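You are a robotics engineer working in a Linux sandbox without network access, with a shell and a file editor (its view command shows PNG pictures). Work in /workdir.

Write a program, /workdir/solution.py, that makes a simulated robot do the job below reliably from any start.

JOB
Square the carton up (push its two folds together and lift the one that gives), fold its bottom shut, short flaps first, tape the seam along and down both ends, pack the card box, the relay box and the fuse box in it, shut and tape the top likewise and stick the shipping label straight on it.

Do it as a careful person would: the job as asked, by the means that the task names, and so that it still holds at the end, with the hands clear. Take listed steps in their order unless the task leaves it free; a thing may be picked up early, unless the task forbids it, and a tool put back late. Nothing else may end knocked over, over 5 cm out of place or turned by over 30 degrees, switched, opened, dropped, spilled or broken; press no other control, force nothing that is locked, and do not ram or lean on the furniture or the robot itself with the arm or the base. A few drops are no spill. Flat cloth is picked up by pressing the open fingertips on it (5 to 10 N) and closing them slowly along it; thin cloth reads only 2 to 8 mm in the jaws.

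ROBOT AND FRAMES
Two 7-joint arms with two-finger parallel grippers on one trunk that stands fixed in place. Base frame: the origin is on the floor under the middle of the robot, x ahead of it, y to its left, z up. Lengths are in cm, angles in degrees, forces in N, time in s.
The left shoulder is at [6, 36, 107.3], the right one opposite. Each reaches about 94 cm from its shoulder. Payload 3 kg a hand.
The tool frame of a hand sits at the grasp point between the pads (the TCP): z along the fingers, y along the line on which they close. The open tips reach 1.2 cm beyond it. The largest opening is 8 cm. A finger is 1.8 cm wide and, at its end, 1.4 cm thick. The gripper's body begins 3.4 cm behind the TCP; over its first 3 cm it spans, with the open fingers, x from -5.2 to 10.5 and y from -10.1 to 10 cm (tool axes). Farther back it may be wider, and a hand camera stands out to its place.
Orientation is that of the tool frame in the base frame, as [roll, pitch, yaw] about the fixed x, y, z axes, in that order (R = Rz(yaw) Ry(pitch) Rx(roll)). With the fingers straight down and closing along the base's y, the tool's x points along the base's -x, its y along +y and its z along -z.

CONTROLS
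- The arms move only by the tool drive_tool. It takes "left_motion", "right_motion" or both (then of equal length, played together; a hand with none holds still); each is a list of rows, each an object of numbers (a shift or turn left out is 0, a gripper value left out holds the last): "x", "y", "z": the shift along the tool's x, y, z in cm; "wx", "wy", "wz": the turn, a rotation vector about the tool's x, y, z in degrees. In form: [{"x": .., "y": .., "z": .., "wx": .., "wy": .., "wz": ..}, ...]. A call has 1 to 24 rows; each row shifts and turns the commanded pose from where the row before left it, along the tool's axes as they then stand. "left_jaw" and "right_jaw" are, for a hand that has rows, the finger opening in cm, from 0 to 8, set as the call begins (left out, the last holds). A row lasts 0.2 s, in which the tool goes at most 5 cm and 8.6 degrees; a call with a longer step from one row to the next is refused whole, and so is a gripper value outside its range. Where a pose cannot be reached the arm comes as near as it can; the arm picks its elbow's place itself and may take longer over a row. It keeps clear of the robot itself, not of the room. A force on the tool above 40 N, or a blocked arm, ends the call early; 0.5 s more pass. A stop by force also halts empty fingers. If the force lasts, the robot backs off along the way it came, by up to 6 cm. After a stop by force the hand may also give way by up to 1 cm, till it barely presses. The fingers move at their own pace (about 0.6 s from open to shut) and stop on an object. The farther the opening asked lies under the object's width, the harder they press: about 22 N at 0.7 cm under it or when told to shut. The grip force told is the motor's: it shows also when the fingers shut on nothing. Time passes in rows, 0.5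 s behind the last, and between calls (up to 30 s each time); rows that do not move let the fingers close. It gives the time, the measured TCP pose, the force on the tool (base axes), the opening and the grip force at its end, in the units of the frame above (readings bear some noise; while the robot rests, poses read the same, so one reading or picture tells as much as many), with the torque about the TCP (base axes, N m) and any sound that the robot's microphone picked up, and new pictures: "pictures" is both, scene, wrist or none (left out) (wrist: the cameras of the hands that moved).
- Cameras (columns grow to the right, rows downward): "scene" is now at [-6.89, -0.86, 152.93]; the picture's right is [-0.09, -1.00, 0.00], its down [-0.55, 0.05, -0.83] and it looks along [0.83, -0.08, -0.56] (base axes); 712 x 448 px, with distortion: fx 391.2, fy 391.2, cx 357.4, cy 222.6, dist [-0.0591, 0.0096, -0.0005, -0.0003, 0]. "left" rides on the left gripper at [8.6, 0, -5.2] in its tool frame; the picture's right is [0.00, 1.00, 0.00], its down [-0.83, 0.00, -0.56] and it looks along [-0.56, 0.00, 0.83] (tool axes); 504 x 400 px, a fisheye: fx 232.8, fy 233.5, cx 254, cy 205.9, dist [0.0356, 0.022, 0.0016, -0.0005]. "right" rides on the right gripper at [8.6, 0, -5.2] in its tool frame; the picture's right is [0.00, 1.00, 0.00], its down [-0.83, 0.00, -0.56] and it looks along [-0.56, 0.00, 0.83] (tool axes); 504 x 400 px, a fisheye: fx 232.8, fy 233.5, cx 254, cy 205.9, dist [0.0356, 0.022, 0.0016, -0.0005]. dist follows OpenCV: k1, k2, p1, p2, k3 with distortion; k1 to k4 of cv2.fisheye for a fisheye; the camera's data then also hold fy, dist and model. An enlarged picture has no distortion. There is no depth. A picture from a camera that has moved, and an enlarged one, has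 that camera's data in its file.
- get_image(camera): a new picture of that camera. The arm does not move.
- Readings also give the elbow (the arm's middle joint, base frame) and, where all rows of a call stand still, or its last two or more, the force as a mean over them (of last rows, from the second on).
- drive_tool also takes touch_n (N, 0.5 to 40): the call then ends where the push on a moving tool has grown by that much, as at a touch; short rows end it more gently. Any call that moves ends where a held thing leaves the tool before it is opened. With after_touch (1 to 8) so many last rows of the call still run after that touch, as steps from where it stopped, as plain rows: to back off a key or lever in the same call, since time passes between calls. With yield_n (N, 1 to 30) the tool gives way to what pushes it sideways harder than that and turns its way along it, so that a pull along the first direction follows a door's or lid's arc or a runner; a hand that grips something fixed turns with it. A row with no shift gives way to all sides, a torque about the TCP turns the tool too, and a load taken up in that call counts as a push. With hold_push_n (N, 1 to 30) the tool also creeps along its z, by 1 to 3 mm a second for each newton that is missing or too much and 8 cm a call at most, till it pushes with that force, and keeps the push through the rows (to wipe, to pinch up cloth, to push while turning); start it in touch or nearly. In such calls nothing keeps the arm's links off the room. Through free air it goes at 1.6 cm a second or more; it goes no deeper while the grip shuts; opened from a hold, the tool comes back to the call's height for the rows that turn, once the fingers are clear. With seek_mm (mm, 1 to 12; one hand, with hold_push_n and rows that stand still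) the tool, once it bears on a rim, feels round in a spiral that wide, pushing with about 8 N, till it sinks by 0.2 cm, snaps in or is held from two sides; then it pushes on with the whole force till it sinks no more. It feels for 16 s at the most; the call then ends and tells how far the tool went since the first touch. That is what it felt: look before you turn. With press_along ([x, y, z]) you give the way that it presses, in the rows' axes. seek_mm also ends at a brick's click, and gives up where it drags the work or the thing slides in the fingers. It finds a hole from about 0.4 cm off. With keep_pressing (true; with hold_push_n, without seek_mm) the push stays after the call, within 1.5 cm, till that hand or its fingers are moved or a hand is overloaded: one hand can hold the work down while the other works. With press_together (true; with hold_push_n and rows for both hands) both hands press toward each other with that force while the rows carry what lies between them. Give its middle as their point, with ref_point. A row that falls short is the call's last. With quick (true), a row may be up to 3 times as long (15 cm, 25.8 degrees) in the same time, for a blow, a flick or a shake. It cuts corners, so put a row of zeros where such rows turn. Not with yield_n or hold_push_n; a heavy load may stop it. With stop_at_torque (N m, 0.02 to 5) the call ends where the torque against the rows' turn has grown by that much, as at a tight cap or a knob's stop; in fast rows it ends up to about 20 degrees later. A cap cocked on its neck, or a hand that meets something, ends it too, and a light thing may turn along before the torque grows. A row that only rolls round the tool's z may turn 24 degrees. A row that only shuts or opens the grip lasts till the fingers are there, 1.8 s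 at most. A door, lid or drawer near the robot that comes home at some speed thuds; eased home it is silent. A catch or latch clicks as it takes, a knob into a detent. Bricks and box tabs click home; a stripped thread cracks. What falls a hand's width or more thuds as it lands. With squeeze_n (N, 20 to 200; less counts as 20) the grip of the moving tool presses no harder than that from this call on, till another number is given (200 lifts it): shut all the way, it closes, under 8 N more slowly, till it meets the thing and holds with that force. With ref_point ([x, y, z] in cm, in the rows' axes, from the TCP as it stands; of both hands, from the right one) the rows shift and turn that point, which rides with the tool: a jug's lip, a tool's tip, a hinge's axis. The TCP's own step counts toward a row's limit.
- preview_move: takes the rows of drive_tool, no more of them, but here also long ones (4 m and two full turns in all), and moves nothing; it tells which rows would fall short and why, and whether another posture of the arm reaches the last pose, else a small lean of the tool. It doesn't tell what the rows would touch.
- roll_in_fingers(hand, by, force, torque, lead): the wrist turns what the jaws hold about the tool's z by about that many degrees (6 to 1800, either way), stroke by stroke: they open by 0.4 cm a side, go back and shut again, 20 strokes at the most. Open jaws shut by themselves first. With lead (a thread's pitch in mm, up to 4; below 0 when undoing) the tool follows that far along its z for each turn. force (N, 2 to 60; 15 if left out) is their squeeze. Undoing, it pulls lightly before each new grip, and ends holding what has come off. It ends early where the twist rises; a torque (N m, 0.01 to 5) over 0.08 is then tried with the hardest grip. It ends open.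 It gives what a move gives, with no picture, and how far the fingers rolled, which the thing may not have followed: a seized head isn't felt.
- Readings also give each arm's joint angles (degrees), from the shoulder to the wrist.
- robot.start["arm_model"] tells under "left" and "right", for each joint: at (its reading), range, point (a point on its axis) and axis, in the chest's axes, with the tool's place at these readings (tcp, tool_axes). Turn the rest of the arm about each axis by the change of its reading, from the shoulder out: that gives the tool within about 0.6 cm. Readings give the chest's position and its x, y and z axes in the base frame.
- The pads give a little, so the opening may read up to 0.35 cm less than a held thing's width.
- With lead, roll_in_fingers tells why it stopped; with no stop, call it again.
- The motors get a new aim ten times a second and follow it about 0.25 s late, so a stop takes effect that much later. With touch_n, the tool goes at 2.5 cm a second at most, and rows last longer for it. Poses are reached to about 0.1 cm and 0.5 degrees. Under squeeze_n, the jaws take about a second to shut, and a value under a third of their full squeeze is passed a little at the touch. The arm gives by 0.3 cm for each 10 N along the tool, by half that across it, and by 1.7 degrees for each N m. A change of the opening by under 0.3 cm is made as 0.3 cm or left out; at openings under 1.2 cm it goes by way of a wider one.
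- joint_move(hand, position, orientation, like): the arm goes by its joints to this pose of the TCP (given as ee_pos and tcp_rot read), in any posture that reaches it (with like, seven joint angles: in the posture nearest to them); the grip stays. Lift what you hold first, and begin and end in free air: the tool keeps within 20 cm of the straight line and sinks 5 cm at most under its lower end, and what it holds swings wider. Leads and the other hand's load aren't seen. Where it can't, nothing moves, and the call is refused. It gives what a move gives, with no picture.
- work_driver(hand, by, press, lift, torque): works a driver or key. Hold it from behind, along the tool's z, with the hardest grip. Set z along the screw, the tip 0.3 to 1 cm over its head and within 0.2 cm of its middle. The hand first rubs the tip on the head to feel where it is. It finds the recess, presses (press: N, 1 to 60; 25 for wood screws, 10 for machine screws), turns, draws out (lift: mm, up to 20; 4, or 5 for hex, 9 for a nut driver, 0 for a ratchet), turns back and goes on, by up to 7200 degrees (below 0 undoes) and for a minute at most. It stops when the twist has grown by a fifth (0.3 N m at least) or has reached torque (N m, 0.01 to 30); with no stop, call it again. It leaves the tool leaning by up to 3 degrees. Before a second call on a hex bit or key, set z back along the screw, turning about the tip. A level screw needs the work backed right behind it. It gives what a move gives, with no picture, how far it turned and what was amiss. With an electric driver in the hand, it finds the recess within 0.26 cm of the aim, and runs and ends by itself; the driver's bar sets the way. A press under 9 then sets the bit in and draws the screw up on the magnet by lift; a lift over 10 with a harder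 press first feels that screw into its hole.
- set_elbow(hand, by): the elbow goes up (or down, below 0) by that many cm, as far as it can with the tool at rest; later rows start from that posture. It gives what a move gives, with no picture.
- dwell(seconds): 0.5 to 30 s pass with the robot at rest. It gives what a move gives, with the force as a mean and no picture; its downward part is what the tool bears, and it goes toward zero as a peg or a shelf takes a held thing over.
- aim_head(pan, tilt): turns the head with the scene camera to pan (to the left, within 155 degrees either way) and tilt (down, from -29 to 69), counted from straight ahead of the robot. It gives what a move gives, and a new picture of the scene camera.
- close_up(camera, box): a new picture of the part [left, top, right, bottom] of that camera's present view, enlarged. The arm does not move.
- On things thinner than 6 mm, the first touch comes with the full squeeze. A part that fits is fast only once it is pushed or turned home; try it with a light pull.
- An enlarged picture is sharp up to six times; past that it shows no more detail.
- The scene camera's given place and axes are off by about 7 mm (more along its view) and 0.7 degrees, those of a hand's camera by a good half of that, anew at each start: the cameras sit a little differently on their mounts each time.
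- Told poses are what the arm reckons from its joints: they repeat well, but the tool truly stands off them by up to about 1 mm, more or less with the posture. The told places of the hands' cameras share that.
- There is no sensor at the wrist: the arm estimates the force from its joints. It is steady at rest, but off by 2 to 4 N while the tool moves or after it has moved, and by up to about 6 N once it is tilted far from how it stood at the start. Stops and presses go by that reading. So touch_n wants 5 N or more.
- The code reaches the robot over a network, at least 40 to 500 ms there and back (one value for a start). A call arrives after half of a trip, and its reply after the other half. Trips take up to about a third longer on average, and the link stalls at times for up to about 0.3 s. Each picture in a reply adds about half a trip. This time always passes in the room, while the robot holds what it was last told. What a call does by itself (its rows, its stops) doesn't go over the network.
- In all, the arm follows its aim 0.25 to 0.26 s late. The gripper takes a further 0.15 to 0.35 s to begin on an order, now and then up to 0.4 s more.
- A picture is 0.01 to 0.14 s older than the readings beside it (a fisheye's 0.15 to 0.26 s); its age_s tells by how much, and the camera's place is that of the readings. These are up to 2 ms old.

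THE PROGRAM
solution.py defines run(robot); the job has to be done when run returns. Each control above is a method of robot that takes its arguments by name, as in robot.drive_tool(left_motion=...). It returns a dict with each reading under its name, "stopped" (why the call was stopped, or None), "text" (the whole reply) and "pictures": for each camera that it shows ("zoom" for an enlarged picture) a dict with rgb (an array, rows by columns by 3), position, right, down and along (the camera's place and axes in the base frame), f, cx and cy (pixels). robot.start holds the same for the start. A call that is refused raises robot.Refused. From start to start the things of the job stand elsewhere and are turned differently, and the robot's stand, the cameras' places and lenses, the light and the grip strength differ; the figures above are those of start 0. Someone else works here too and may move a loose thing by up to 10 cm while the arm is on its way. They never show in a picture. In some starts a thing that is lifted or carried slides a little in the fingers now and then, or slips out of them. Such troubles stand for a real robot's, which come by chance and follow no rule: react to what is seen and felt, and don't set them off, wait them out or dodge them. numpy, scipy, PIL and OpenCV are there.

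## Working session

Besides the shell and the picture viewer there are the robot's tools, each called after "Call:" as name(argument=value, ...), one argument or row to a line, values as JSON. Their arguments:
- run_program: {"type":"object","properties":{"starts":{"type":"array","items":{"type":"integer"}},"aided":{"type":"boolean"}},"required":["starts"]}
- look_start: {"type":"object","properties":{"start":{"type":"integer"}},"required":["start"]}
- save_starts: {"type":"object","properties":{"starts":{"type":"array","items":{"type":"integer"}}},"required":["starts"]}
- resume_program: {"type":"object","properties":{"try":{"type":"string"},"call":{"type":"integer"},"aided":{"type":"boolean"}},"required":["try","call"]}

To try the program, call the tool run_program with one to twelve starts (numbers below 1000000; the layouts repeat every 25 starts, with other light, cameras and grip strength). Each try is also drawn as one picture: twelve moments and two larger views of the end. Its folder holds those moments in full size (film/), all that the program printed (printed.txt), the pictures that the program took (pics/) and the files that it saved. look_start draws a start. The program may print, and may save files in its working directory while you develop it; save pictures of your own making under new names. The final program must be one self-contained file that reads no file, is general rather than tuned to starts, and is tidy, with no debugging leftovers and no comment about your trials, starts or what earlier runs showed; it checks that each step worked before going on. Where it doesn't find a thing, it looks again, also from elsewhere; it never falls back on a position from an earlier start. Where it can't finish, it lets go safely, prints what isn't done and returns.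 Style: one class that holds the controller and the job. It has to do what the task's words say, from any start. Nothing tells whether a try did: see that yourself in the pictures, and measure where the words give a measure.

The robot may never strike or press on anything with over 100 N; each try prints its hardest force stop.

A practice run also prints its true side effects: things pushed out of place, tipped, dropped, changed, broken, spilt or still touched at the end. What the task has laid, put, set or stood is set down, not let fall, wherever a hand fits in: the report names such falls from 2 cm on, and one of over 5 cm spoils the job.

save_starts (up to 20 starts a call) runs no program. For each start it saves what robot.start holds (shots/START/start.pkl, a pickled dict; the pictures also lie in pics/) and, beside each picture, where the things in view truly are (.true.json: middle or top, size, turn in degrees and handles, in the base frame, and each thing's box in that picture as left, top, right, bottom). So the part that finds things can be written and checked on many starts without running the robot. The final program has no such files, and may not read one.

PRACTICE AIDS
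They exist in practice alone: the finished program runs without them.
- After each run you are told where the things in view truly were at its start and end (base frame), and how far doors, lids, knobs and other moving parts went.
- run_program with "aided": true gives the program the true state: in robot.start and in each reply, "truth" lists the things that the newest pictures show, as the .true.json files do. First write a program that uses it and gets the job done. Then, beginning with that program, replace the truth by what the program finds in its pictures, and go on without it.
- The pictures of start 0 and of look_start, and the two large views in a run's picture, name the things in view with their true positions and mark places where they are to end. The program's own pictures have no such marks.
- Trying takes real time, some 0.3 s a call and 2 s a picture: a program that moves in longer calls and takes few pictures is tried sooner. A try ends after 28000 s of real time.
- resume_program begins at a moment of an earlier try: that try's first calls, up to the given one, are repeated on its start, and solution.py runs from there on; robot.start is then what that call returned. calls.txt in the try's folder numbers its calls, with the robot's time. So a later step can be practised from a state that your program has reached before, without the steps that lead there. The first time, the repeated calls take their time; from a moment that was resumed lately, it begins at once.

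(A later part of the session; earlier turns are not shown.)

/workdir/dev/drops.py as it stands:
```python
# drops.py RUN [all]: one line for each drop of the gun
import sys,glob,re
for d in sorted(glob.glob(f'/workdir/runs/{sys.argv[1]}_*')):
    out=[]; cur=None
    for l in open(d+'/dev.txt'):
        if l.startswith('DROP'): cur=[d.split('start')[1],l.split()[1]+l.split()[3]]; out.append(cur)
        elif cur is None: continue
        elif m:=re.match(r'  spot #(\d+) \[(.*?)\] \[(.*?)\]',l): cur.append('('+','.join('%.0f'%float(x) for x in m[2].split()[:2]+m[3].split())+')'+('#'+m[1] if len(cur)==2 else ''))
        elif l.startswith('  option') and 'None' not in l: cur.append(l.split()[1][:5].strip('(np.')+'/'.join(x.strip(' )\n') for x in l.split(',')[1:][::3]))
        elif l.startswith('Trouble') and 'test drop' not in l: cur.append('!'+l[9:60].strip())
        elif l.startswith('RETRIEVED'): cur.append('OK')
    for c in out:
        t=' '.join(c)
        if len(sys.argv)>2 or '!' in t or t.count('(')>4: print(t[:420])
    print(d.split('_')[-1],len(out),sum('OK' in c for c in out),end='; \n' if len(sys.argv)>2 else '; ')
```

Call:
run_program(
  starts=[0,2,4,8,12,16,19,21,9,13],
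  aided=true,
)

```text
start 0: the program ran to its end; ended at 1236 s after 636 calls; force stops 0; side effects: none; picture: runs/114_start0/film.png
truly, at the start (base frame, cm): card box middle [64.8, 27.5, 75.8], turned 29.0 degrees; carton inside top [72.0, -17.6, 82.8], turned -99.0 degrees; relay box middle [69.8, 1.3, 75.4], turned -180.0 degrees; fuse box middle [68.4, 10.9, 75.6], turned 76.0 degrees; shipping label middle [84.0, 4.9, 81.5], turned -79.0 degrees; carton back bottom flap middle [64.4, -33.5, 75.2], turned to 0.0 degrees (shut 90.0, open 0.0); carton front bottom flap middle [67.1, -16.8, 74.2], turned to 0.0 degrees (shut 90.0, open 0.0); carton right bottom flap middle [64.2, -37.0, 74.5], turned to -0.0 degrees (shut 90.0, open 0.0); carton left bottom flap middle [68.1, -13.3, 74.9], turned to 0.0 degrees (shut 90.0, open 0.0); carton back wall middle [73.6, -35.0, 75.2], turned to 178.0 degrees (shut 90.0, open 0.0); carton left wall middle [77.0, -14.8, 74.9], turned to 2.0 degrees (shut 90.0, open 0.0); label feeder middle [86.5, 5.4, 77.7], turned -79.0 degrees
truly, at the end (base frame, cm): carton middle [67.6, -10.2, 87.6], turned 176.0 degrees; card box middle [64.8, 27.5, 75.8], turned 29.0 degrees; carton inside top [67.0, -18.8, 92.1], turned 176.0 degrees; relay box middle [74.4, 21.0, 75.4], turned 180.0 degrees; fuse box middle [78.9, 30.0, 75.6], turned 90.0 degrees; shipping label middle [84.0, 4.9, 81.5], turned -79.0 degrees; red tape gun middle [73.5, -62.0, 76.7], turned 177.0 degrees
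truly, parts that move: carton back bottom flap turns from 90 (shut) to 0 (open) degrees: 0 at the start, -0.2 to 90.3 on the way, 78.4 at the end; carton front bottom flap turns from 90 (shut) to 0 (open) degrees: 0 at the start, 0 to 90.3 on the way, 78.6 at the end; carton right bottom flap turns from 90 (shut) to 0 (open) degrees: -0 at the start, -0.1 to 162.6 on the way, 90.1 at the end; carton left bottom flap turns from 90 (shut) to 0 (open) degrees: 0 at the start, 0 to 171.2 on the way, 90.1 at the end; carton back wall turns from 90 (shut) to 0 (open) degrees: 178 at the start, 46.2 to 178 on the way, 92.3 at the end; carton left wall turns from 90 (shut) to 0 (open) degrees: 2 at the start, 2 to 133.8 on the way, 87.7 at the end; carton back top flap turns from 90 (shut) to 0 (open) degrees: 0 at the start, -0.8 to 0.7 on the way, 0.1 at the end; carton front top flap turns from 90 (shut) to 0 (open) degrees: 0 at the start, 0 to 3.4 on the way, 2.7 at the end
FAILED tape the bottom RuntimeError('given up') [('work', 1823)]
end at stage 6
drops 4 recovered 3

start 2: the program ran to its end; ended at 2250 s after 1203 calls; force stops 0; side effects: none; picture: runs/114_start2/film.png
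truly, at the start (base frame, cm): carton middle [75.2, -18.3, 74.2], turned -106.0 degrees; card box middle [67.1, 0.8, 75.8], turned 3.0 degrees; carton inside top [70.9, -17.1, 82.8], turned -106.0 degrees; relay box middle [67.3, 8.5, 75.4], turned -4.0 degrees; fuse box middle [72.5, 20.1, 75.6], turned -163.0 degrees; shipping label middle [86.3, 7.1, 81.5], turned -77.0 degrees; carton back bottom flap middle [61.4, -32.0, 75.2], turned to 0.0 degrees (shut 90.0, open 0.0); carton right bottom flap middle [60.8, -35.5, 74.5], turned to -0.0 degrees (shut 90.0, open 0.0); carton front bottom flap middle [66.2, -15.7, 74.2], turned to 0.0 degrees (shut 90.0, open 0.0); carton left bottom flap middle [67.5, -12.4, 74.9], turned to 0.0 degrees (shut 90.0, open 0.0); carton back wall middle [70.4, -34.6, 75.2], turned to 178.0 degrees (shut 90.0, open 0.0); carton left wall middle [76.2, -15.0, 74.9], turned to 2.0 degrees (shut 90.0, open 0.0); label feeder middle [88.9, 7.7, 77.7], turned -77.0 degrees; carton back top flap middle [79.4, -37.3, 75.2], turned to 0.0 degrees (shut 90.0, open 0.0); carton front top flap middle [84.2, -21.0, 74.2], turned to 0.0 degrees (shut 90.0, open 0.0); carton left top flap middle [84.8, -17.5, 74.9], turned to 0.0 degrees (shut 90.0, open 0.0)
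truly, at the end (base frame, cm): carton middle [68.9, -10.6, 79.2], turned -4.0 degrees; shipping label middle [69.1, -15.0, 84.5], turned -95.0 degrees
truly, parts that move: carton back bottom flap turns from 90 (shut) to 0 (open) degrees: 0 at the start, -0.2 to 90.3 on the way, 90 at the end; carton right bottom flap turns from 90 (shut) to 0 (open) degrees: -0 at the start, -0 to 169.4 on the way, 89.7 at the end; carton front bottom flap turns from 90 (shut) to 0 (open) degrees: 0 at the start, 0 to 90.1 on the way, 90 at the end; carton left bottom flap turns from 90 (shut) to 0 (open) degrees: 0 at the start, 0 to 165.8 on the way, 89.7 at the end; carton back wall turns from 90 (shut) to 0 (open) degrees: 178 at the start, 46.2 to 178 on the way, 92.1 at the end; carton left wall turns from 90 (shut) to 0 (open) degrees: 2 at the start, 2 to 133.8 on the way, 87.9 at the end; carton back top flap turns from 90 (shut) to 0 (open) degrees: 0 at the start, -91.3 to 90.3 on the way, 90 at the end; carton front top flap turns from 90 (shut) to 0 (open) degrees: 0 at the start, -91 to 90.3 on the way, 90.2 at the end
end at stage 16
drops 9 recovered 9

start 4: the program ran to its end; ended at 1955 s after 1060 calls; force stops 5, the hardest at 56 N; side effects: sp gun on the floor; picture: runs/114_start4/film.png
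truly, at the start (base frame, cm): carton middle [69.7, -19.7, 74.2], turned -75.0 degrees; card box middle [68.2, -1.7, 75.8], turned -2.0 degrees; carton inside top [65.4, -20.9, 82.8], turned -75.0 degrees; relay box middle [70.2, 13.7, 75.4], turned -9.0 degrees; fuse box middle [69.3, 24.4, 75.6], turned -81.0 degrees; shipping label middle [89.8, 4.4, 81.5], turned -118.0 degrees; carton back bottom flap middle [65.2, -38.6, 75.2], turned to 0.0 degrees (shut 90.0, open 0.0); carton front bottom flap middle [60.7, -22.2, 74.2], turned to 0.0 degrees (shut 90.0, open 0.0); carton left bottom flap middle [60.1, -18.7, 74.9], turned to 0.0 degrees (shut 90.0, open 0.0); carton back wall middle [74.2, -36.1, 75.2], turned to 178.0 degrees (shut 90.0, open 0.0); carton left wall middle [68.8, -16.3, 74.9], turned to 2.0 degrees (shut 90.0, open 0.0); carton back top flap middle [83.3, -33.6, 75.2], turned to 0.0 degrees (shut 90.0, open 0.0); carton front top flap middle [78.7, -17.2, 74.2], turned to 0.0 degrees (shut 90.0, open 0.0); carton left top flap middle [77.4, -14.0, 74.9], turned to 0.0 degrees (shut 90.0, open 0.0); label feeder middle [92.1, 3.2, 77.7], turned -118.0 degrees; red tape gun middle [80.8, -56.4, 76.9], turned 0.0 degrees
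truly, at the end (base frame, cm): carton middle [68.4, -10.9, 79.2], turned -4.0 degrees; fuse box middle [66.8, -20.1, 78.9], turned 83.0 degrees; shipping label middle [89.8, 4.4, 81.5], turned -118.0 degrees
truly, parts that move: carton back bottom flap turns from 90 (shut) to 0 (open) degrees: 0 at the start, 0 to 90.3 on the way, 90 at the end; carton front bottom flap turns from 90 (shut) to 0 (open) degrees: 0 at the start, 0 to 90.3 on the way, 90 at the end; carton left bottom flap turns from 90 (shut) to 0 (open) degrees: 0 at the start, 0 to 162.5 on the way, 89.7 at the end; carton back wall turns from 90 (shut) to 0 (open) degrees: 178 at the start, 46.3 to 178 on the way, 91.6 at the end; carton left wall turns from 90 (shut) to 0 (open) degrees: 2 at the start, 2 to 133.7 on the way, 88.4 at the end; carton back top flap turns from 90 (shut) to 0 (open) degrees: 0 at the start, -91.5 to 90.3 on the way, 50.3 at the end; carton front top flap turns from 90 (shut) to 0 (open) degrees: 0 at the start, -90.5 to 90.3 on the way, 51.4 at the end; carton left top flap turns from 90 (shut) to 0 (open) degrees: 0 at the start, 0 to 125.9 on the way, 88.6 at the end
The hands are not clear: stopped in row 2 (right hand): the force on the tool passed its limit at 56 N (the readings are from after the stop); the commanded pose is now the measured one
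The hands are not clear: stopped (right hand): the force on the tool passed its limit at 49 N (the readings are from after the stop); the commanded pose is now the measured one
The hands are not clear: stopped (right hand): the force on the tool passed its limit at 40 N (the readings are from after the stop); the commanded pose is now the measured one
FAILED tape the top RuntimeError('given up') [('work', 1823)]
end at stage 12
drops 7 recovered 6

start 8: the program ran to its end; ended at 597 s after 340 calls; force stops 0; side effects: none; picture: runs/114_start8/film.png
truly, at the start (base frame, cm): carton middle [73.1, -32.5, 74.2], turned -78.0 degrees; card box middle [66.6, 8.6, 75.8], turned -179.0 degrees; carton inside top [68.7, -33.4, 82.8], turned -78.0 degrees; relay box middle [62.1, -2.2, 75.4], turned 4.0 degrees; fuse box middle [81.5, 12.0, 75.6], turned 134.0 degrees; shipping label middle [86.8, -3.4, 81.5], turned -98.0 degrees; carton left bottom flap middle [63.5, -31.0, 74.9], turned to 0.0 degrees (shut 90.0, open 0.0); carton front bottom flap middle [63.9, -34.5, 74.2], turned to 0.0 degrees (shut 90.0, open 0.0); carton back bottom flap middle [67.5, -51.1, 75.2], turned to 0.0 degrees (shut 90.0, open 0.0); carton left wall middle [72.3, -29.0, 74.9], turned to 2.0 degrees (shut 90.0, open 0.0); label feeder middle [89.3, -3.7, 77.7], turned -98.0 degrees; carton back wall middle [76.7, -49.1, 75.2], turned to 178.0 degrees (shut 90.0, open 0.0); carton left top flap middle [81.1, -27.1, 74.9], turned to 0.0 degrees (shut 90.0, open 0.0)
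truly, at the end (base frame, cm): carton middle [69.0, -6.8, 87.6], turned 171.0 degrees; card box middle [67.0, 24.9, 75.8], turned -180.0 degrees; carton inside top [67.7, -15.3, 92.1], turned 171.0 degrees; relay box middle [81.9, 21.9, 75.4], turned 0.0 degrees; fuse box middle [81.5, 12.0, 75.6], turned 134.0 degrees; shipping label middle [86.8, -3.4, 81.5], turned -98.0 degrees
truly, parts that move: carton left bottom flap turns from 90 (shut) to 0 (open) degrees: 0 at the start, 0 to 169.1 on the way, 88.6 at the end; carton front bottom flap turns from 90 (shut) to 0 (open) degrees: 0 at the start, -0.1 to 90.3 on the way, 51.5 at the end; carton back bottom flap turns from 90 (shut) to 0 (open) degrees: 0 at the start, -0.3 to 90.3 on the way, 51.1 at the end; carton left wall turns from 90 (shut) to 0 (open) degrees: 2 at the start, 2 to 134.1 on the way, 88.5 at the end; carton back wall turns from 90 (shut) to 0 (open) degrees: 178 at the start, 45.9 to 178 on the way, 91.5 at the end; carton left top flap turns from 90 (shut) to 0 (open) degrees: 0 at the start, 0 to 0 on the way, 0 at the end; carton front top flap turns from 90 (shut) to 0 (open) degrees: 0 at the start, 0 to 3.4 on the way, 1.4 at the end; carton back top flap turns from 90 (shut) to 0 (open) degrees: 0 at the start, -0.5 to 0.6 on the way, 0.6 at the end
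FAILED tape the bottom RuntimeError('given up') [('work', 1823)]
end at stage 6
drops 1 recovered 0

start 12: the program ran to its end; ended at 1931 s after 1047 calls; force stops 0; side effects: none; picture: runs/114_start12/film.png
truly, at the start (base frame, cm): carton middle [73.8, -18.5, 74.2], turned -90.0 degrees; card box middle [68.3, 0.0, 75.8], turned 4.0 degrees; carton inside top [69.3, -18.5, 82.8], turned -90.0 degrees; relay box middle [62.1, 16.6, 75.4], turned 14.0 degrees; fuse box middle [76.8, 23.3, 75.6], turned -42.0 degrees; shipping label middle [86.8, 6.0, 81.5], turned -90.0 degrees; carton back bottom flap middle [64.4, -35.5, 75.2], turned to 0.0 degrees (shut 90.0, open 0.0); carton front bottom flap middle [64.4, -18.5, 74.2], turned to 0.0 degrees (shut 90.0, open 0.0); carton right bottom flap middle [64.8, -39.0, 74.5], turned to -0.0 degrees (shut 90.0, open 0.0); carton left bottom flap middle [64.8, -15.0, 74.9], turned to 0.0 degrees (shut 90.0, open 0.0); carton back wall middle [73.8, -35.5, 75.2], turned to 178.0 degrees (shut 90.0, open 0.0); carton left wall middle [73.8, -15.0, 74.9], turned to 2.0 degrees (shut 90.0, open 0.0); label feeder middle [89.4, 6.0, 77.7], turned -90.0 degrees; carton back top flap middle [83.2, -35.5, 75.2], turned to 0.0 degrees (shut 90.0, open 0.0); carton front top flap middle [83.2, -18.5, 74.2], turned to 0.0 degrees (shut 90.0, open 0.0)
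truly, at the end (base frame, cm): carton middle [67.9, -10.8, 79.2], turned -7.0 degrees; carton inside top [66.9, -19.4, 74.8], turned -7.0 degrees; shipping label middle [67.8, -15.3, 84.5], turned -97.0 degrees
truly, parts that move: carton back bottom flap turns from 90 (shut) to 0 (open) degrees: 0 at the start, -0.4 to 90.3 on the way, 90 at the end; carton front bottom flap turns from 90 (shut) to 0 (open) degrees: 0 at the start, 0 to 90.3 on the way, 90 at the end; carton right bottom flap turns from 90 (shut) to 0 (open) degrees: -0 at the start, -0 to 169.7 on the way, 89.7 at the end; carton left bottom flap turns from 90 (shut) to 0 (open) degrees: 0 at the start, 0 to 165.3 on the way, 89.8 at the end; carton back wall turns from 90 (shut) to 0 (open) degrees: 178 at the start, 47.1 to 178 on the way, 90.9 at the end; carton left wall turns from 90 (shut) to 0 (open) degrees: 2 at the start, 2 to 132.9 on the way, 89.1 at the end; carton back top flap turns from 90 (shut) to 0 (open) degrees: 0 at the start, -91.5 to 90.3 on the way, 90 at the end; carton front top flap turns from 90 (shut) to 0 (open) degrees: 0 at the start, -91.1 to 90.3 on the way, 90.2 at the end
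end at stage 16
drops 8 recovered 8

start 16: the program ran to its end; ended at 834 s after 469 calls; force stops 0; side effects: sp gun on the floor; picture: runs/114_start16/film.png
truly, at the start (base frame, cm): carton middle [69.7, -27.0, 74.2], turned -82.0 degrees; card box middle [69.3, 1.6, 75.8], turned -50.0 degrees; carton inside top [65.3, -27.6, 82.8], turned -82.0 degrees; relay box middle [84.8, 20.2, 75.4], turned 153.0 degrees; fuse box middle [67.5, 18.3, 75.6], turned 85.0 degrees; shipping label middle [88.6, -2.7, 81.5], turned -89.0 degrees; carton left bottom flap middle [60.3, -24.8, 74.9], turned to 0.0 degrees (shut 90.0, open 0.0); carton front bottom flap middle [60.4, -28.3, 74.2], turned to 0.0 degrees (shut 90.0, open 0.0); carton back bottom flap middle [62.8, -45.2, 75.2], turned to 0.0 degrees (shut 90.0, open 0.0); carton left wall middle [69.2, -23.5, 74.9], turned to 2.0 degrees (shut 90.0, open 0.0); carton back wall middle [72.1, -43.8, 75.2], turned to 178.0 degrees (shut 90.0, open 0.0)
truly, at the end (base frame, cm): carton middle [70.4, -12.1, 87.6], turned 164.0 degrees; card box middle [69.0, 28.5, 75.8], turned 0.0 degrees; carton inside top [68.0, -20.5, 92.1], turned 164.0 degrees; relay box middle [84.8, 20.2, 75.4], turned 153.0 degrees; fuse box middle [76.4, 13.5, 75.6], turned 90.0 degrees; shipping label middle [88.6, -2.7, 81.5], turned -89.0 degrees; carton back bottom flap middle [66.4, -25.5, 95.4], turned to 51.5 degrees (shut 90.0, open 0.0)
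truly, parts that move: carton left bottom flap turns from 90 (shut) to 0 (open) degrees: 0 at the start, 0 to 170.2 on the way, 88.7 at the end; carton front bottom flap turns from 90 (shut) to 0 (open) degrees: 0 at the start, 0 to 89.6 on the way, 51.4 at the end; carton back bottom flap turns from 90 (shut) to 0 (open) degrees: 0 at the start, 0 to 89.3 on the way, 51.5 at the end; carton left wall turns from 90 (shut) to 0 (open) degrees: 2 at the start, 2 to 134.5 on the way, 89.1 at the end; carton back wall turns from 90 (shut) to 0 (open) degrees: 178 at the start, 45.5 to 178 on the way, 90.9 at the end; carton back top flap turns from 90 (shut) to 0 (open) degrees: 0 at the start, -1.5 to 0.5 on the way, 0.3 at the end; carton front top flap turns from 90 (shut) to 0 (open) degrees: 0 at the start, 0 to 3.6 on the way, 2.5 at the end; carton left top flap turns from 90 (shut) to 0 (open) degrees: 0 at the start, 0 to 0 on the way, 0 at the end
FAILED tape the bottom RuntimeError('given up') [('work', 1823)]
end at stage 6
drops 2 recovered 1

start 19: the program ran to its end; ended at 1337 s after 723 calls; force stops 1, the hardest at 40 N; side effects: none; picture: runs/114_start19/film.png
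truly, at the start (base frame, cm): carton middle [76.1, -31.2, 74.2], turned -111.0 degrees; card box middle [65.1, -10.3, 75.8], turned 6.0 degrees; carton inside top [71.9, -29.6, 82.8], turned -111.0 degrees; relay box middle [63.2, -0.8, 75.4], turned -20.0 degrees; fuse box middle [74.0, 15.2, 75.6], turned -116.0 degrees; shipping label middle [86.6, -4.7, 81.5], turned -70.0 degrees; carton back bottom flap middle [61.3, -43.8, 75.2], turned to 0.0 degrees (shut 90.0, open 0.0); carton right bottom flap middle [60.5, -47.2, 74.5], turned to -0.0 degrees (shut 90.0, open 0.0); label feeder middle [89.0, -3.9, 77.7], turned -70.0 degrees; carton front bottom flap middle [67.3, -27.9, 74.2], turned to 0.0 degrees (shut 90.0, open 0.0); carton left bottom flap middle [68.9, -24.7, 74.9], turned to 0.0 degrees (shut 90.0, open 0.0); carton back wall middle [70.1, -47.1, 75.2], turned to 178.0 degrees (shut 90.0, open 0.0)
truly, at the end (base frame, cm): carton middle [70.0, -7.1, 87.6], turned 167.0 degrees; card box middle [65.6, 24.9, 75.8], turned 0.0 degrees; carton inside top [68.0, -15.6, 92.1], turned 167.0 degrees; relay box middle [80.6, 24.9, 75.4], turned 0.0 degrees; fuse box middle [74.0, 15.2, 75.6], turned -116.0 degrees; shipping label middle [86.6, -4.7, 81.5], turned -70.0 degrees
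truly, parts that move: carton back bottom flap turns from 90 (shut) to 0 (open) degrees: 0 at the start, -0.3 to 90.3 on the way, 52.1 at the end; carton right bottom flap turns from 90 (shut) to 0 (open) degrees: -0 at the start, -0.1 to 166.8 on the way, 88.3 at the end; carton front bottom flap turns from 90 (shut) to 0 (open) degrees: 0 at the start, 0 to 90.3 on the way, 52.4 at the end; carton left bottom flap turns from 90 (shut) to 0 (open) degrees: 0 at the start, -0.3 to 166.3 on the way, 88.3 at the end; carton back wall turns from 90 (shut) to 0 (open) degrees: 178 at the start, 47.1 to 178 on the way, 91.2 at the end; carton back top flap turns from 90 (shut) to 0 (open) degrees: 0 at the start, -0.9 to 1.3 on the way, 0.1 at the end; carton left wall turns from 90 (shut) to 0 (open) degrees: 2 at the start, 2 to 132.9 on the way, 88.8 at the end; carton front top flap turns from 90 (shut) to 0 (open) degrees: 0 at the start, -0.8 to 3.5 on the way, 1.4 at the end
FAILED tape the bottom RuntimeError('given up') [('work', 1823)]
end at stage 6
drops 4 recovered 3

start 21: the program ran to its end; ended at 2842 s after 1297 calls; force stops 0; side effects: none; picture: runs/114_start21/film.png
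truly, at the start (base frame, cm): carton middle [72.5, -17.2, 74.2], turned -85.0 degrees; card box middle [73.8, 0.2, 75.8], turned 0.0 degrees; carton inside top [68.0, -17.6, 82.8], turned -85.0 degrees; relay box middle [65.9, 14.5, 75.4], turned 85.0 degrees; fuse box middle [74.5, 20.5, 75.6], turned -112.0 degrees; shipping label middle [85.0, 11.4, 81.5], turned -83.0 degrees; carton front bottom flap middle [63.1, -18.0, 74.2], turned to 0.0 degrees (shut 90.0, open 0.0); carton left bottom flap middle [63.2, -14.5, 74.9], turned to 0.0 degrees (shut 90.0, open 0.0); carton back bottom flap middle [64.7, -34.9, 75.2], turned to 0.0 degrees (shut 90.0, open 0.0); carton left wall middle [72.2, -13.7, 74.9], turned to 2.0 degrees (shut 90.0, open 0.0); carton back wall middle [74.0, -34.1, 75.2], turned to 178.0 degrees (shut 90.0, open 0.0); carton left top flap middle [81.1, -12.8, 74.9], turned to 0.0 degrees (shut 90.0, open 0.0); carton front top flap middle [81.8, -16.3, 74.2], turned to 0.0 degrees (shut 90.0, open 0.0); carton back top flap middle [83.4, -33.2, 75.2], turned to 0.0 degrees (shut 90.0, open 0.0); label feeder middle [87.6, 11.7, 77.7], turned -83.0 degrees
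truly, at the end (base frame, cm): carton middle [68.9, -12.0, 79.2], turned -7.0 degrees; shipping label middle [68.8, -16.5, 84.5], turned -97.0 degrees
truly, parts that move: carton front bottom flap turns from 90 (shut) to 0 (open) degrees: 0 at the start, 0 to 90.3 on the way, 90 at the end; carton left bottom flap turns from 90 (shut) to 0 (open) degrees: 0 at the start, 0 to 167.2 on the way, 89.7 at the end; carton back bottom flap turns from 90 (shut) to 0 (open) degrees: 0 at the start, -0.3 to 90.3 on the way, 90 at the end; carton left wall turns from 90 (shut) to 0 (open) degrees: 2 at the start, 2 to 134.4 on the way, 89.5 at the end; carton back wall turns from 90 (shut) to 0 (open) degrees: 178 at the start, 45.6 to 178 on the way, 90.5 at the end; carton left top flap turns from 90 (shut) to 0 (open) degrees: 0 at the start, -2.7 to 128 on the way, 89.9 at the end; carton front top flap turns from 90 (shut) to 0 (open) degrees: 0 at the start, -90.5 to 90.3 on the way, 90.2 at the end; carton back top flap turns from 90 (shut) to 0 (open) degrees: 0 at the start, -91.4 to 90.3 on the way, 89.9 at the end
end at stage 16
drops 8 recovered 8

start 9: the program ran to its end; ended at 2351 s after 1325 calls; force stops 0; side effects: none; picture: runs/114_start9/film.png
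truly, at the start (base frame, cm): carton middle [73.8, -28.5, 74.2], turned -90.0 degrees; card box middle [77.2, -8.1, 75.8], turned 92.0 degrees; carton inside top [69.3, -28.5, 82.8], turned -90.0 degrees; relay box middle [82.1, 9.9, 75.4], turned -93.0 degrees; fuse box middle [64.1, 5.9, 75.6], turned -100.0 degrees; shipping label middle [86.8, -4.0, 81.5], turned -90.0 degrees; carton left bottom flap middle [64.8, -25.0, 74.9], turned to 0.0 degrees (shut 90.0, open 0.0); carton front bottom flap middle [64.4, -28.5, 74.2], turned to 0.0 degrees (shut 90.0, open 0.0); carton back bottom flap middle [64.4, -45.5, 75.2], turned to 0.0 degrees (shut 90.0, open 0.0); carton right bottom flap middle [64.8, -49.0, 74.5], turned to -0.0 degrees (shut 90.0, open 0.0); carton left wall middle [73.8, -25.0, 74.9], turned to 2.0 degrees (shut 90.0, open 0.0); carton back wall middle [73.8, -45.5, 75.2], turned to 178.0 degrees (shut 90.0, open 0.0); carton left top flap middle [82.8, -25.0, 74.9], turned to 0.0 degrees (shut 90.0, open 0.0); carton front top flap middle [83.2, -28.5, 74.2], turned to 0.0 degrees (shut 90.0, open 0.0)
truly, at the end (base frame, cm): carton middle [69.4, -6.8, 87.6], turned 169.0 degrees; card box middle [89.5, 20.4, 75.8], turned 135.0 degrees; carton inside top [67.8, -15.3, 92.1], turned 169.0 degrees; relay box middle [80.5, 17.3, 75.4], turned -45.0 degrees; fuse box middle [69.9, 23.4, 75.6], turned -45.0 degrees; shipping label middle [86.8, -4.0, 81.5], turned -90.0 degrees
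truly, parts that move: carton left bottom flap turns from 90 (shut) to 0 (open) degrees: 0 at the start, 0 to 168.5 on the way, 87.9 at the end; carton front bottom flap turns from 90 (shut) to 0 (open) degrees: 0 at the start, 0 to 90.3 on the way, 52.2 at the end; carton back bottom flap turns from 90 (shut) to 0 (open) degrees: 0 at the start, 0 to 90.3 on the way, 51.4 at the end; carton right bottom flap turns from 90 (shut) to 0 (open) degrees: -0 at the start, -0 to 166.8 on the way, 87.9 at the end; carton left wall turns from 90 (shut) to 0 (open) degrees: 2 at the start, 2 to 133.8 on the way, 89.3 at the end; carton back wall turns from 90 (shut) to 0 (open) degrees: 178 at the start, 46.2 to 178 on the way, 90.7 at the end; carton left top flap turns from 90 (shut) to 0 (open) degrees: 0 at the start, 0 to 1.9 on the way, 1.5 at the end; carton front top flap turns from 90 (shut) to 0 (open) degrees: 0 at the start, 0 to 3.2 on the way, 1.6 at the end
FAILED tape the bottom RuntimeError('given up') [('work', 1823)]
end at stage 6
drops 4 recovered 3

start 13: the program ran to its end; ended at 988 s after 567 calls; force stops 0; side effects: none; picture: runs/114_start13/film.png
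truly, at the start (base frame, cm): carton middle [72.1, -26.8, 74.2], turned -94.0 degrees; card box middle [66.4, -5.6, 75.8], turned 1.0 degrees; carton inside top [67.6, -26.5, 82.8], turned -94.0 degrees; relay box middle [69.1, 5.4, 75.4], turned 78.0 degrees; fuse box middle [66.5, 18.8, 75.6], turned -103.0 degrees; shipping label middle [86.2, -3.9, 81.5], turned -100.0 degrees; carton left bottom flap middle [63.3, -22.7, 74.9], turned to 0.0 degrees (shut 90.0, open 0.0); carton front bottom flap middle [62.7, -26.2, 74.2], turned to 0.0 degrees (shut 90.0, open 0.0); carton back bottom flap middle [61.5, -43.1, 75.2], turned to 0.0 degrees (shut 90.0, open 0.0); carton right bottom flap middle [61.7, -46.6, 74.5], turned to -0.0 degrees (shut 90.0, open 0.0); carton left wall middle [72.3, -23.3, 74.9], turned to 2.0 degrees (shut 90.0, open 0.0); label feeder middle [88.8, -4.4, 77.7], turned -100.0 degrees; carton back wall middle [70.9, -43.8, 75.2], turned to 178.0 degrees (shut 90.0, open 0.0)
truly, at the end (base frame, cm): carton middle [69.2, -6.6, 87.6], turned 172.0 degrees; card box middle [78.9, 11.6, 75.8], turned -45.0 degrees; carton inside top [67.9, -15.2, 92.1], turned 172.0 degrees; relay box middle [59.4, 25.1, 75.4], turned 45.0 degrees; fuse box middle [69.9, 26.5, 75.6], turned -90.0 degrees; shipping label middle [86.2, -3.9, 81.5], turned -100.0 degrees
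truly, parts that move: carton left bottom flap turns from 90 (shut) to 0 (open) degrees: 0 at the start, 0 to 164.8 on the way, 88.6 at the end; carton front bottom flap turns from 90 (shut) to 0 (open) degrees: 0 at the start, 0 to 89.5 on the way, 51.4 at the end; carton back bottom flap turns from 90 (shut) to 0 (open) degrees: 0 at the start, -0.1 to 90.3 on the way, 50.7 at the end; carton right bottom flap turns from 90 (shut) to 0 (open) degrees: -0 at the start, -0.1 to 168.9 on the way, 88.6 at the end; carton left wall turns from 90 (shut) to 0 (open) degrees: 2 at the start, 2 to 133.3 on the way, 88.4 at the end; carton back wall turns from 90 (shut) to 0 (open) degrees: 178 at the start, 46.7 to 178 on the way, 91.6 at the end; carton back top flap turns from 90 (shut) to 0 (open) degrees: 0 at the start, -1 to 1 on the way, 0.7 at the end; carton front top flap turns from 90 (shut) to 0 (open) degrees: 0 at the start, 0 to 3.6 on the way, 1.6 at the end
FAILED tape the bottom RuntimeError('given up') [('work', 1823)]
end at stage 6
drops 2 recovered 1
```

```bash
cd /workdir && python3 dev/drops.py 114 | cut -c1-440
```

```text
0 out11 (86,-40,178,-3,-105)#396 rolle0/22 !stopped in row 10 (right hand): the held thing left (87,-46,176,-4,-129) rolle-10/0 (75,-63,179,-5,-155) handl-10/0 (68,-60,179,-3,-15) handl0/0 (70,-58,-1,-1,-16) OK
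0 over6 (92,-34,179,1,-117)#520 rolle0/22 !stopped in row 9 (right hand): the held thing left (93,-39,177,-3,-129) rolle-10/22 !stopped in row 13 (right hand): the held thing left (90,-49,179,-4,-151) rolle0/0 !stopped in row 7 (right hand): the held thing left (88,-52,-180,-4,-157) rolle0/0 !stopped in row 11 (right hand): the held thing left (81,-58,180,-5,-168) rolle-10/0 !stopped in row 8 (right hand): the held t
start0 4 3; 12 out14 (84,-42,179,-4,-99)#209 rolle-10/22 !stopped in row 15 (right hand): the held thing left (84,-54,177,-4,-136) rolle0/0 !stopped in row 12 (right hand): the held thing left (77,-58,176,-4,-144) handl-10/0 (69,-60,180,-4,-15) handl0/0 (69,-58,-1,-1,-15) OK
12 back16 (70,-62,-1,-1,-12)#581 OK !stopped in row 14 (right hand): the held thing left OK
start12 8 8; 13 out15 (80,-35,-90,-21,-126)#250 rolle-20/0 !stopped in row 12 (right hand): the held thing left (75,-44,-89,-21,-120) roll0/0 (69,-60,-88,-22,-120) handl-10/0 (68,-62,-3,-1,-49) handl0/0 (69,-60,-1,-1,-15) OK
13 out13 (90,-27,178,-5,-90)#390 (90,-27,176,-3,-98) !the gun cannot be laid out again (90,-27,177,-4,-101) !the gun cannot be laid out again (91,-27,179,-5,-105) rolle-10/22 !stopped in row 11 (right hand): the held thing left (91,-34,178,-2,-114) rolle-10/22 !stopped in row 11 (right hand): the held thing left (91,-41,178,-3,-121) rolle-10/22 !stopped in row 14 (right hand): the held thing left (88,-52,-179,-5,-149
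start13 2 1; 16 out16 (78,-44,-179,-5,-132)#227 handl-10/0 (74,-60,178,-4,-18) handl0/0 !the gun is not in the hand (74,-59,179,-3,-22) rolle20/0 (75,-59,-1,-0,-15) OK
16 out9 !the gun is not to be seen !the gun is not to be seen !the gun is not to be seen !the gun is not to be seen !the gun is not to be seen !the gun is not to be seen
start16 2 1; 19 out9 (73,-38,179,-2,-17)#294 rolle0/22 (74,-48,178,-3,-64) handl-10/0 (69,-60,178,-5,-17) handl0/0 !the gun is not in the hand (69,-59,178,-3,-23) rolle10/0 !a hand fell short (70,-59,178,-3,-23) handl0/0 (70,-58,-0,-1,-16) OK
19 over2 (100,-36,-171,6,-83)#595 (102,-36,179,-1,-93) !the gun cannot be laid out again (102,-36,-179,-1,-92) !the gun cannot be laid out again (102,-36,-179,-1,-92) !the gun cannot be laid out again (102,-36,180,-1,-93) !the gun cannot be laid out again (102,-36,-179,-1,-92) !the gun cannot be laid out again (102,-36,179,-2,-93) !the gun cannot be laid out again
start19 4 3; 2 back15 (70,-61,0,-1,-17)#546 OK !stopped in row 4 (right hand): the held thing left OK
2 out15 (76,-40,179,-4,-134)#828 rolle0/0 !stopped in row 14 (right hand): the held thing left (72,-50,179,-5,-127) handl0/0 (69,-60,-180,-4,-15) handl0/0 (70,-58,-0,-1,-15) OK
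2 out13 (83,-38,180,-4,-121)#930 rolle0/0 !stopped in row 14 (right hand): the held thing left (77,-49,-179,-5,-121) handl0/0 (69,-60,-180,-4,-15) handl0/0 (70,-58,-0,-1,-16) OK
start2 9 9; 21 out14 (76,-41,179,-4,-127)#339 rolle0/0 (70,-60,169,-5,-130) rolle0/0 (70,-60,-177,-5,-132) handl0/0 (69,-60,180,-4,-15) handl0/0 (69,-58,-1,-1,-15) OK
21 out13 (87,-32,180,-3,-126)#462 rolle0/0 !stopped in row 15 (right hand): the held thing left (81,-43,175,-4,-125) rolle0/0 !stopped in row 14 (right hand): the held thing left (75,-53,171,-3,-129) handl0/0 (69,-60,180,-4,-15) handl0/0 !a hand fell short (68,-60,-180,-4,-15) handl0/0 (69,-58,-1,-1,-15) OK
21 out12 (73,-34,-90,29,-62)#955 handl40/-22 !the gun is not in the hand (73,-34,-89,30,-62) roll20/0 (66,-55,-90,-21,-63) handl-20/0 (67,-64,-0,-0,-37) handl0/0 (69,-60,-0,-1,-15) OK
21 out17 (83,-38,-90,-21,-163)#1075 rolle-20/0 (69,-60,-89,-21,-164) handl-10/0 (68,-63,-3,-1,-40) handl0/0 (69,-60,-1,-1,-15) OK !stopped in row 4 (right hand): the held thing left (68,-60,0,-1,-14) OK
start21 8 8; 4 out13 (82,-33,179,-3,-115)#358 rolle0/0 !stopped in row 14 (right hand): the held thing left (77,-44,178,-4,-116) handl-10/0 (69,-60,180,-4,-15) handl0/0 (69,-58,-1,-1,-16) OK
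4 out16 (82,-47,-179,-5,-139)#460 rolle-10/0 !stopped in row 13 (right hand): the held thing left (76,-56,177,-4,-148) handl-10/0 (69,-60,179,-4,-15) handl0/0 (69,-58,-1,-1,-16) OK
4 out14 (77,-44,-159,21,-84)#959 handl20/0 (69,-60,180,-4,-15) handl0/0 !a hand fell short !stopped (right hand): the force on the tool passed !stopped (right hand): the force on the tool passed !stopped (right hand): the held thing left the tool; !the gun is not to be seen !the gun is not to be seen
start4 7 6; 8 out14 (90,-34,178,-5,-88)#218 (90,-34,179,-3,-96) !the gun cannot be laid out again (91,-34,177,-3,-100) !the gun cannot be laid out again (91,-34,177,-3,-104) !the gun cannot be laid out again (91,-34,178,-4,-107) !the gun cannot be laid out again (92,-34,177,-2,-111) rolle-10/22 !stopped in row 13 (right hand): the held thing left (89,-44,176,-3,-132) rolle-20/0 !stopped in row 10 (right hand): the held thing lef
start8 1 0; 9 over4 (96,-15,-3,1,-4)#1215 (96,-17,98,1,-5) !the gun cannot be laid out again (96,-17,98,1,-5) !the gun cannot be laid out again (96,-17,98,2,-5) !the gun cannot be laid out again (96,-17,98,2,-5) !the gun cannot be laid out again (96,-17,99,2,-4) !the gun cannot be laid out again (96,-17,98,2,-5) !the gun cannot be laid out again
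start9 4 3; 
```

```bash
cd /workdir && cat dev/log.sh; cat dev/hook.py | head -70; grep -n "fell short" -B8 runs/114_start4/dev.txt | cut -c1-200 | tail -20; grep -n "fell short" -B6 runs/114_start21/dev.txt | cut -c1-200
```

```text
#!/bin/bash
# log.sh RUN from to
d=$(ls -d /workdir/runs/$1* | head -1); awk -v a=$2 -v b=$3 '/^[0-9]/{n=$1} n>=a&&n<=b' $d/log.txt | sed -e 's/  */ /g; s/\[ /[/g; s/ \]/]/g; s/\. / /g; s/\.\]/]/g; s/<[a-z_]*:[0-9]*<[a-z_]*:[0-9]* / /' | cut -c1-${4:-200}


# ================= dev hook
AT = {}
import copy, pickle, base64, zlib, time, traceback, sys
np.set_printoptions(precision=2, suppress=True, linewidth=200)
_refine, _search = refine, search
say = print; OUT = None
def print(*a, **k):
    global OUT
    OUT = OUT or open('dev.txt', 'w'); say(*a, file=OUT, flush=True)
    if EXP is not None or LOUD or str(a[0]).startswith(('FAILED', 'Not done', 'Trouble', 'The ', 'SLID', 'WHERE', 'DRIFT')): say(*a)
LOUD = False; WATCH = False
def refine(views, *a, **k):
    r = _refine(views, *a, **k); f = sys._getframe(1)
    print('   fit', f.f_locals.get('name', f.f_code.co_name), '+'.join(v['camera'][0] for v in views), r[0][-4:] if len(r[0]) > 8 else r[0].round(1), '%.2f' % r[1], DEV.err(f.f_locals.get('name'), r[0]))
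    mounts = a[0](r[0]) if callable(a[0]) else a[0]; hidden = a[5] if len(a) > 5 else ()
    for j, v in enumerate(views):
        im = np.ascontiguousarray(v['rgb'][..., ::-1])
        for parts, colour in a[1](r[0]):
            eye, axes = eye_of(v, mounts); number, place, axis = edge_points(parts, 0.5); pts = points_of(parts, number, place)
            nrm = unit(np.cross(parts[number, :, axis], pts - eye)); A, B = (pierced(parts, eye, pts + sd * 0.01 * nrm) for sd in (1, -1))
            for P, col in ((pts[A != B], (0, 0, 255)), (points_of(parts, *outline(v, mounts, parts, colour, 0.3, hidden)[:2]), (0, 255, 0))):
                for u, w in zip(*pixels(v, mounts, P)): cv2.circle(im, (int(np.clip(u, -9, 9999)), int(np.clip(w, -9, 9999))), 1, col, -1)
        cv2.imwrite('fit%03d_%d.jpg' % (DEV.calls, j), im)
    return r
def search(*a, **k):
    r = _search(*a, **k); print('   search', r[0], '%.2f' % r[1]); return r
class Dev(Packer):
    calls = 0; T = {}
    held = {}
    def moment(self, hand): return vec(*self.reading[hand + '_moment'])
    def let_go(self):
        e = sys.exc_info()[2] or None
        self.call('get_image', camera='scene'); print('   at trouble', self.flaps()); super().let_go()
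    def watch(self, r):
        for h in HANDS:
            if not self.holds(h): self.held.pop(h, None); continue
            p, R = self.pose(h)
            for t in r.get('truth') or []:
                if t['name'] in (*BOXES, 'red tape gun') and np.linalg.norm(vec(*t['centre']) - p) < (10 if 'gun' in t['name'] else 5.5):
                    rel = (vec(*t['centre']) - p) @ R; old = self.held.setdefault(h, rel)
                    if np.linalg.norm(rel - old) > 0.45: print('   slid #%d' % self.calls, t['name'], (rel - old).round(1), [f.name + str(f.lineno) for f in traceback.extract_stack()[-6:-3]]); self.held[h] = rel
    def call(self, control, **a):
        if WATCH and control == 'drive_tool' and (any(self.holds(h) for h in HANDS) or a.get('squeeze_n') == 20) and sys._getframe(2).f_code.co_name != 'press': a['pictures'] = 'scene'
        try: r = super().call(control, **a)
        except self.robot.Refused as e:
            print('REFUSED', control, e); raise
        self.calls += 1; AT[self.calls] = copy.deepcopy({k: self.__dict__[k] for k in self.__dict__ if k not in ('robot', 'reading', 'head', 'heard')})
        if control == 'joint_move': AT[self.calls]['aim'][a['hand']] = self.pose(a['hand'])
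        for t in r.get('truth') or []: self.T[t['name']] = t
        if control == 'drive_tool': self.watch(r)
        f = sys._getframe(1); chain = []
        while f:
            if f.f_locals.get('self') is self and f.f_code.co_name not in ('move', 'together', 'work', 'call', '<lambda>', '<genexpr>'): chain.append('%s:%d' % (f.f_code.co_name, f.f_lineno))
            f = f.f_back
        lines = [l[:230] for l in r['text'].split('\n') if any(k in l for k in ('out of reach', 'leant', 'heard', 'would meet', 'stopped in', 'left the'))]
        if control in ('drive_tool', 'joint_move'):
            hs = [h for h in HANDS if h + '_motion' in a or a.get('hand') == h]
            LOG.write('%d %s %s %s\n' % (self.calls, control[0], '<'.join(chain[:3]), ' | '.join('%s %s F%s M%s w%.2f q%s' % (h[0], self.pose(h)[0].round(1), self.force(h).round(0), r[h + '_moment'], self.opening(h), np.round(r[h + '_joint angles']).astype(int)) for h in hs)) + ''.join('      > %s\n' % l for l in lines)); LOG.flush()
        if r['stopped'] or any('heard' not in l for l in lines): print('  #%d' % self.calls, '<'.join(chain[:2]), r['stopped'] and r['stopped'][:110] or lines)
        return r
    def err(self, name, p):
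        t = self.T.get({'gun': 'red tape gun', 'label': 'shipping label'}.get(name, name))
        if not t or len(p) not in (3, 8): return ''
        p = p[:3]
        c, yaw = vec(*t['centre']), t['yaw'] + 90 * (name == 'label')
        if name == 'carton':
            if not self.rim: yaw += 90
            else:
348-   fit fit_gun s+r+r+r [-0.1 -0.1 -0.4  6.8 -0.9  1.5] 0.46 
349-   fit fit_gun s+r+r+r [ 0.4 -0.2 -0.4 -6.4 -9.1  1.8] 0.91 
350-   fit fit_gun s+r+r+r [ 0.  -0.1 -0.1 -1.6 -0.9  0.3] 0.93 
351-   fit fit_gun s+r+r+r [-0.  -0.5 -0.8  9.4  8.8 -1.1] 0.51 
352-   fit fit_gun s+r+r+r [0.  0.  0.  0.9 3.1 1.1] 0.60 
353-  spot #981 [ 68.8 -60.   76.6] [180.  -4. -15.] true [68.7, -59.9, 76.7] carton [ 68. -20.  -5.]
354-  option handle (-8.0, 0, 0, 180, 0)
355-  #991 _drop_call:1884<flip_gun:1340 ['right hand out of reach, approached as far as the arm can: row 11 (row 11: joint 6 at its end (1 is at the shoulder); short by 0.8 cm and 0.0 degrees)']
356:Trouble: a hand fell short
211-   fit fit_gun s+r+r+r [ 0.  -0.1 -0.1 -0.4 -0.6  0.3] 0.93 
212-   fit fit_gun s+r+r+r [ 0.1 -0.3 -0.6 16.7  9.2 -3.1] 0.49 
213-   fit fit_gun s+r+r+r [0.1 0.  0.1 0.5 2.1 0.9] 0.59 
214-  spot #526 [ 69.  -59.9  76.5] [180.  -4. -15.] true [68.8, -59.9, 76.7] carton [ 66. -20.  -7.]
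215-  option handle (-8.0, 0, 0, 180, 0)
216-  #535 _drop_call:1884<flip_gun:1340 ['right hand out of reach, approached as far as the arm can: row 11 (row 11: joint 6 at its end (1 is at the shoulder); short by 0.8 cm and 0.0 degrees)']
217:Trouble: a hand fell short
```

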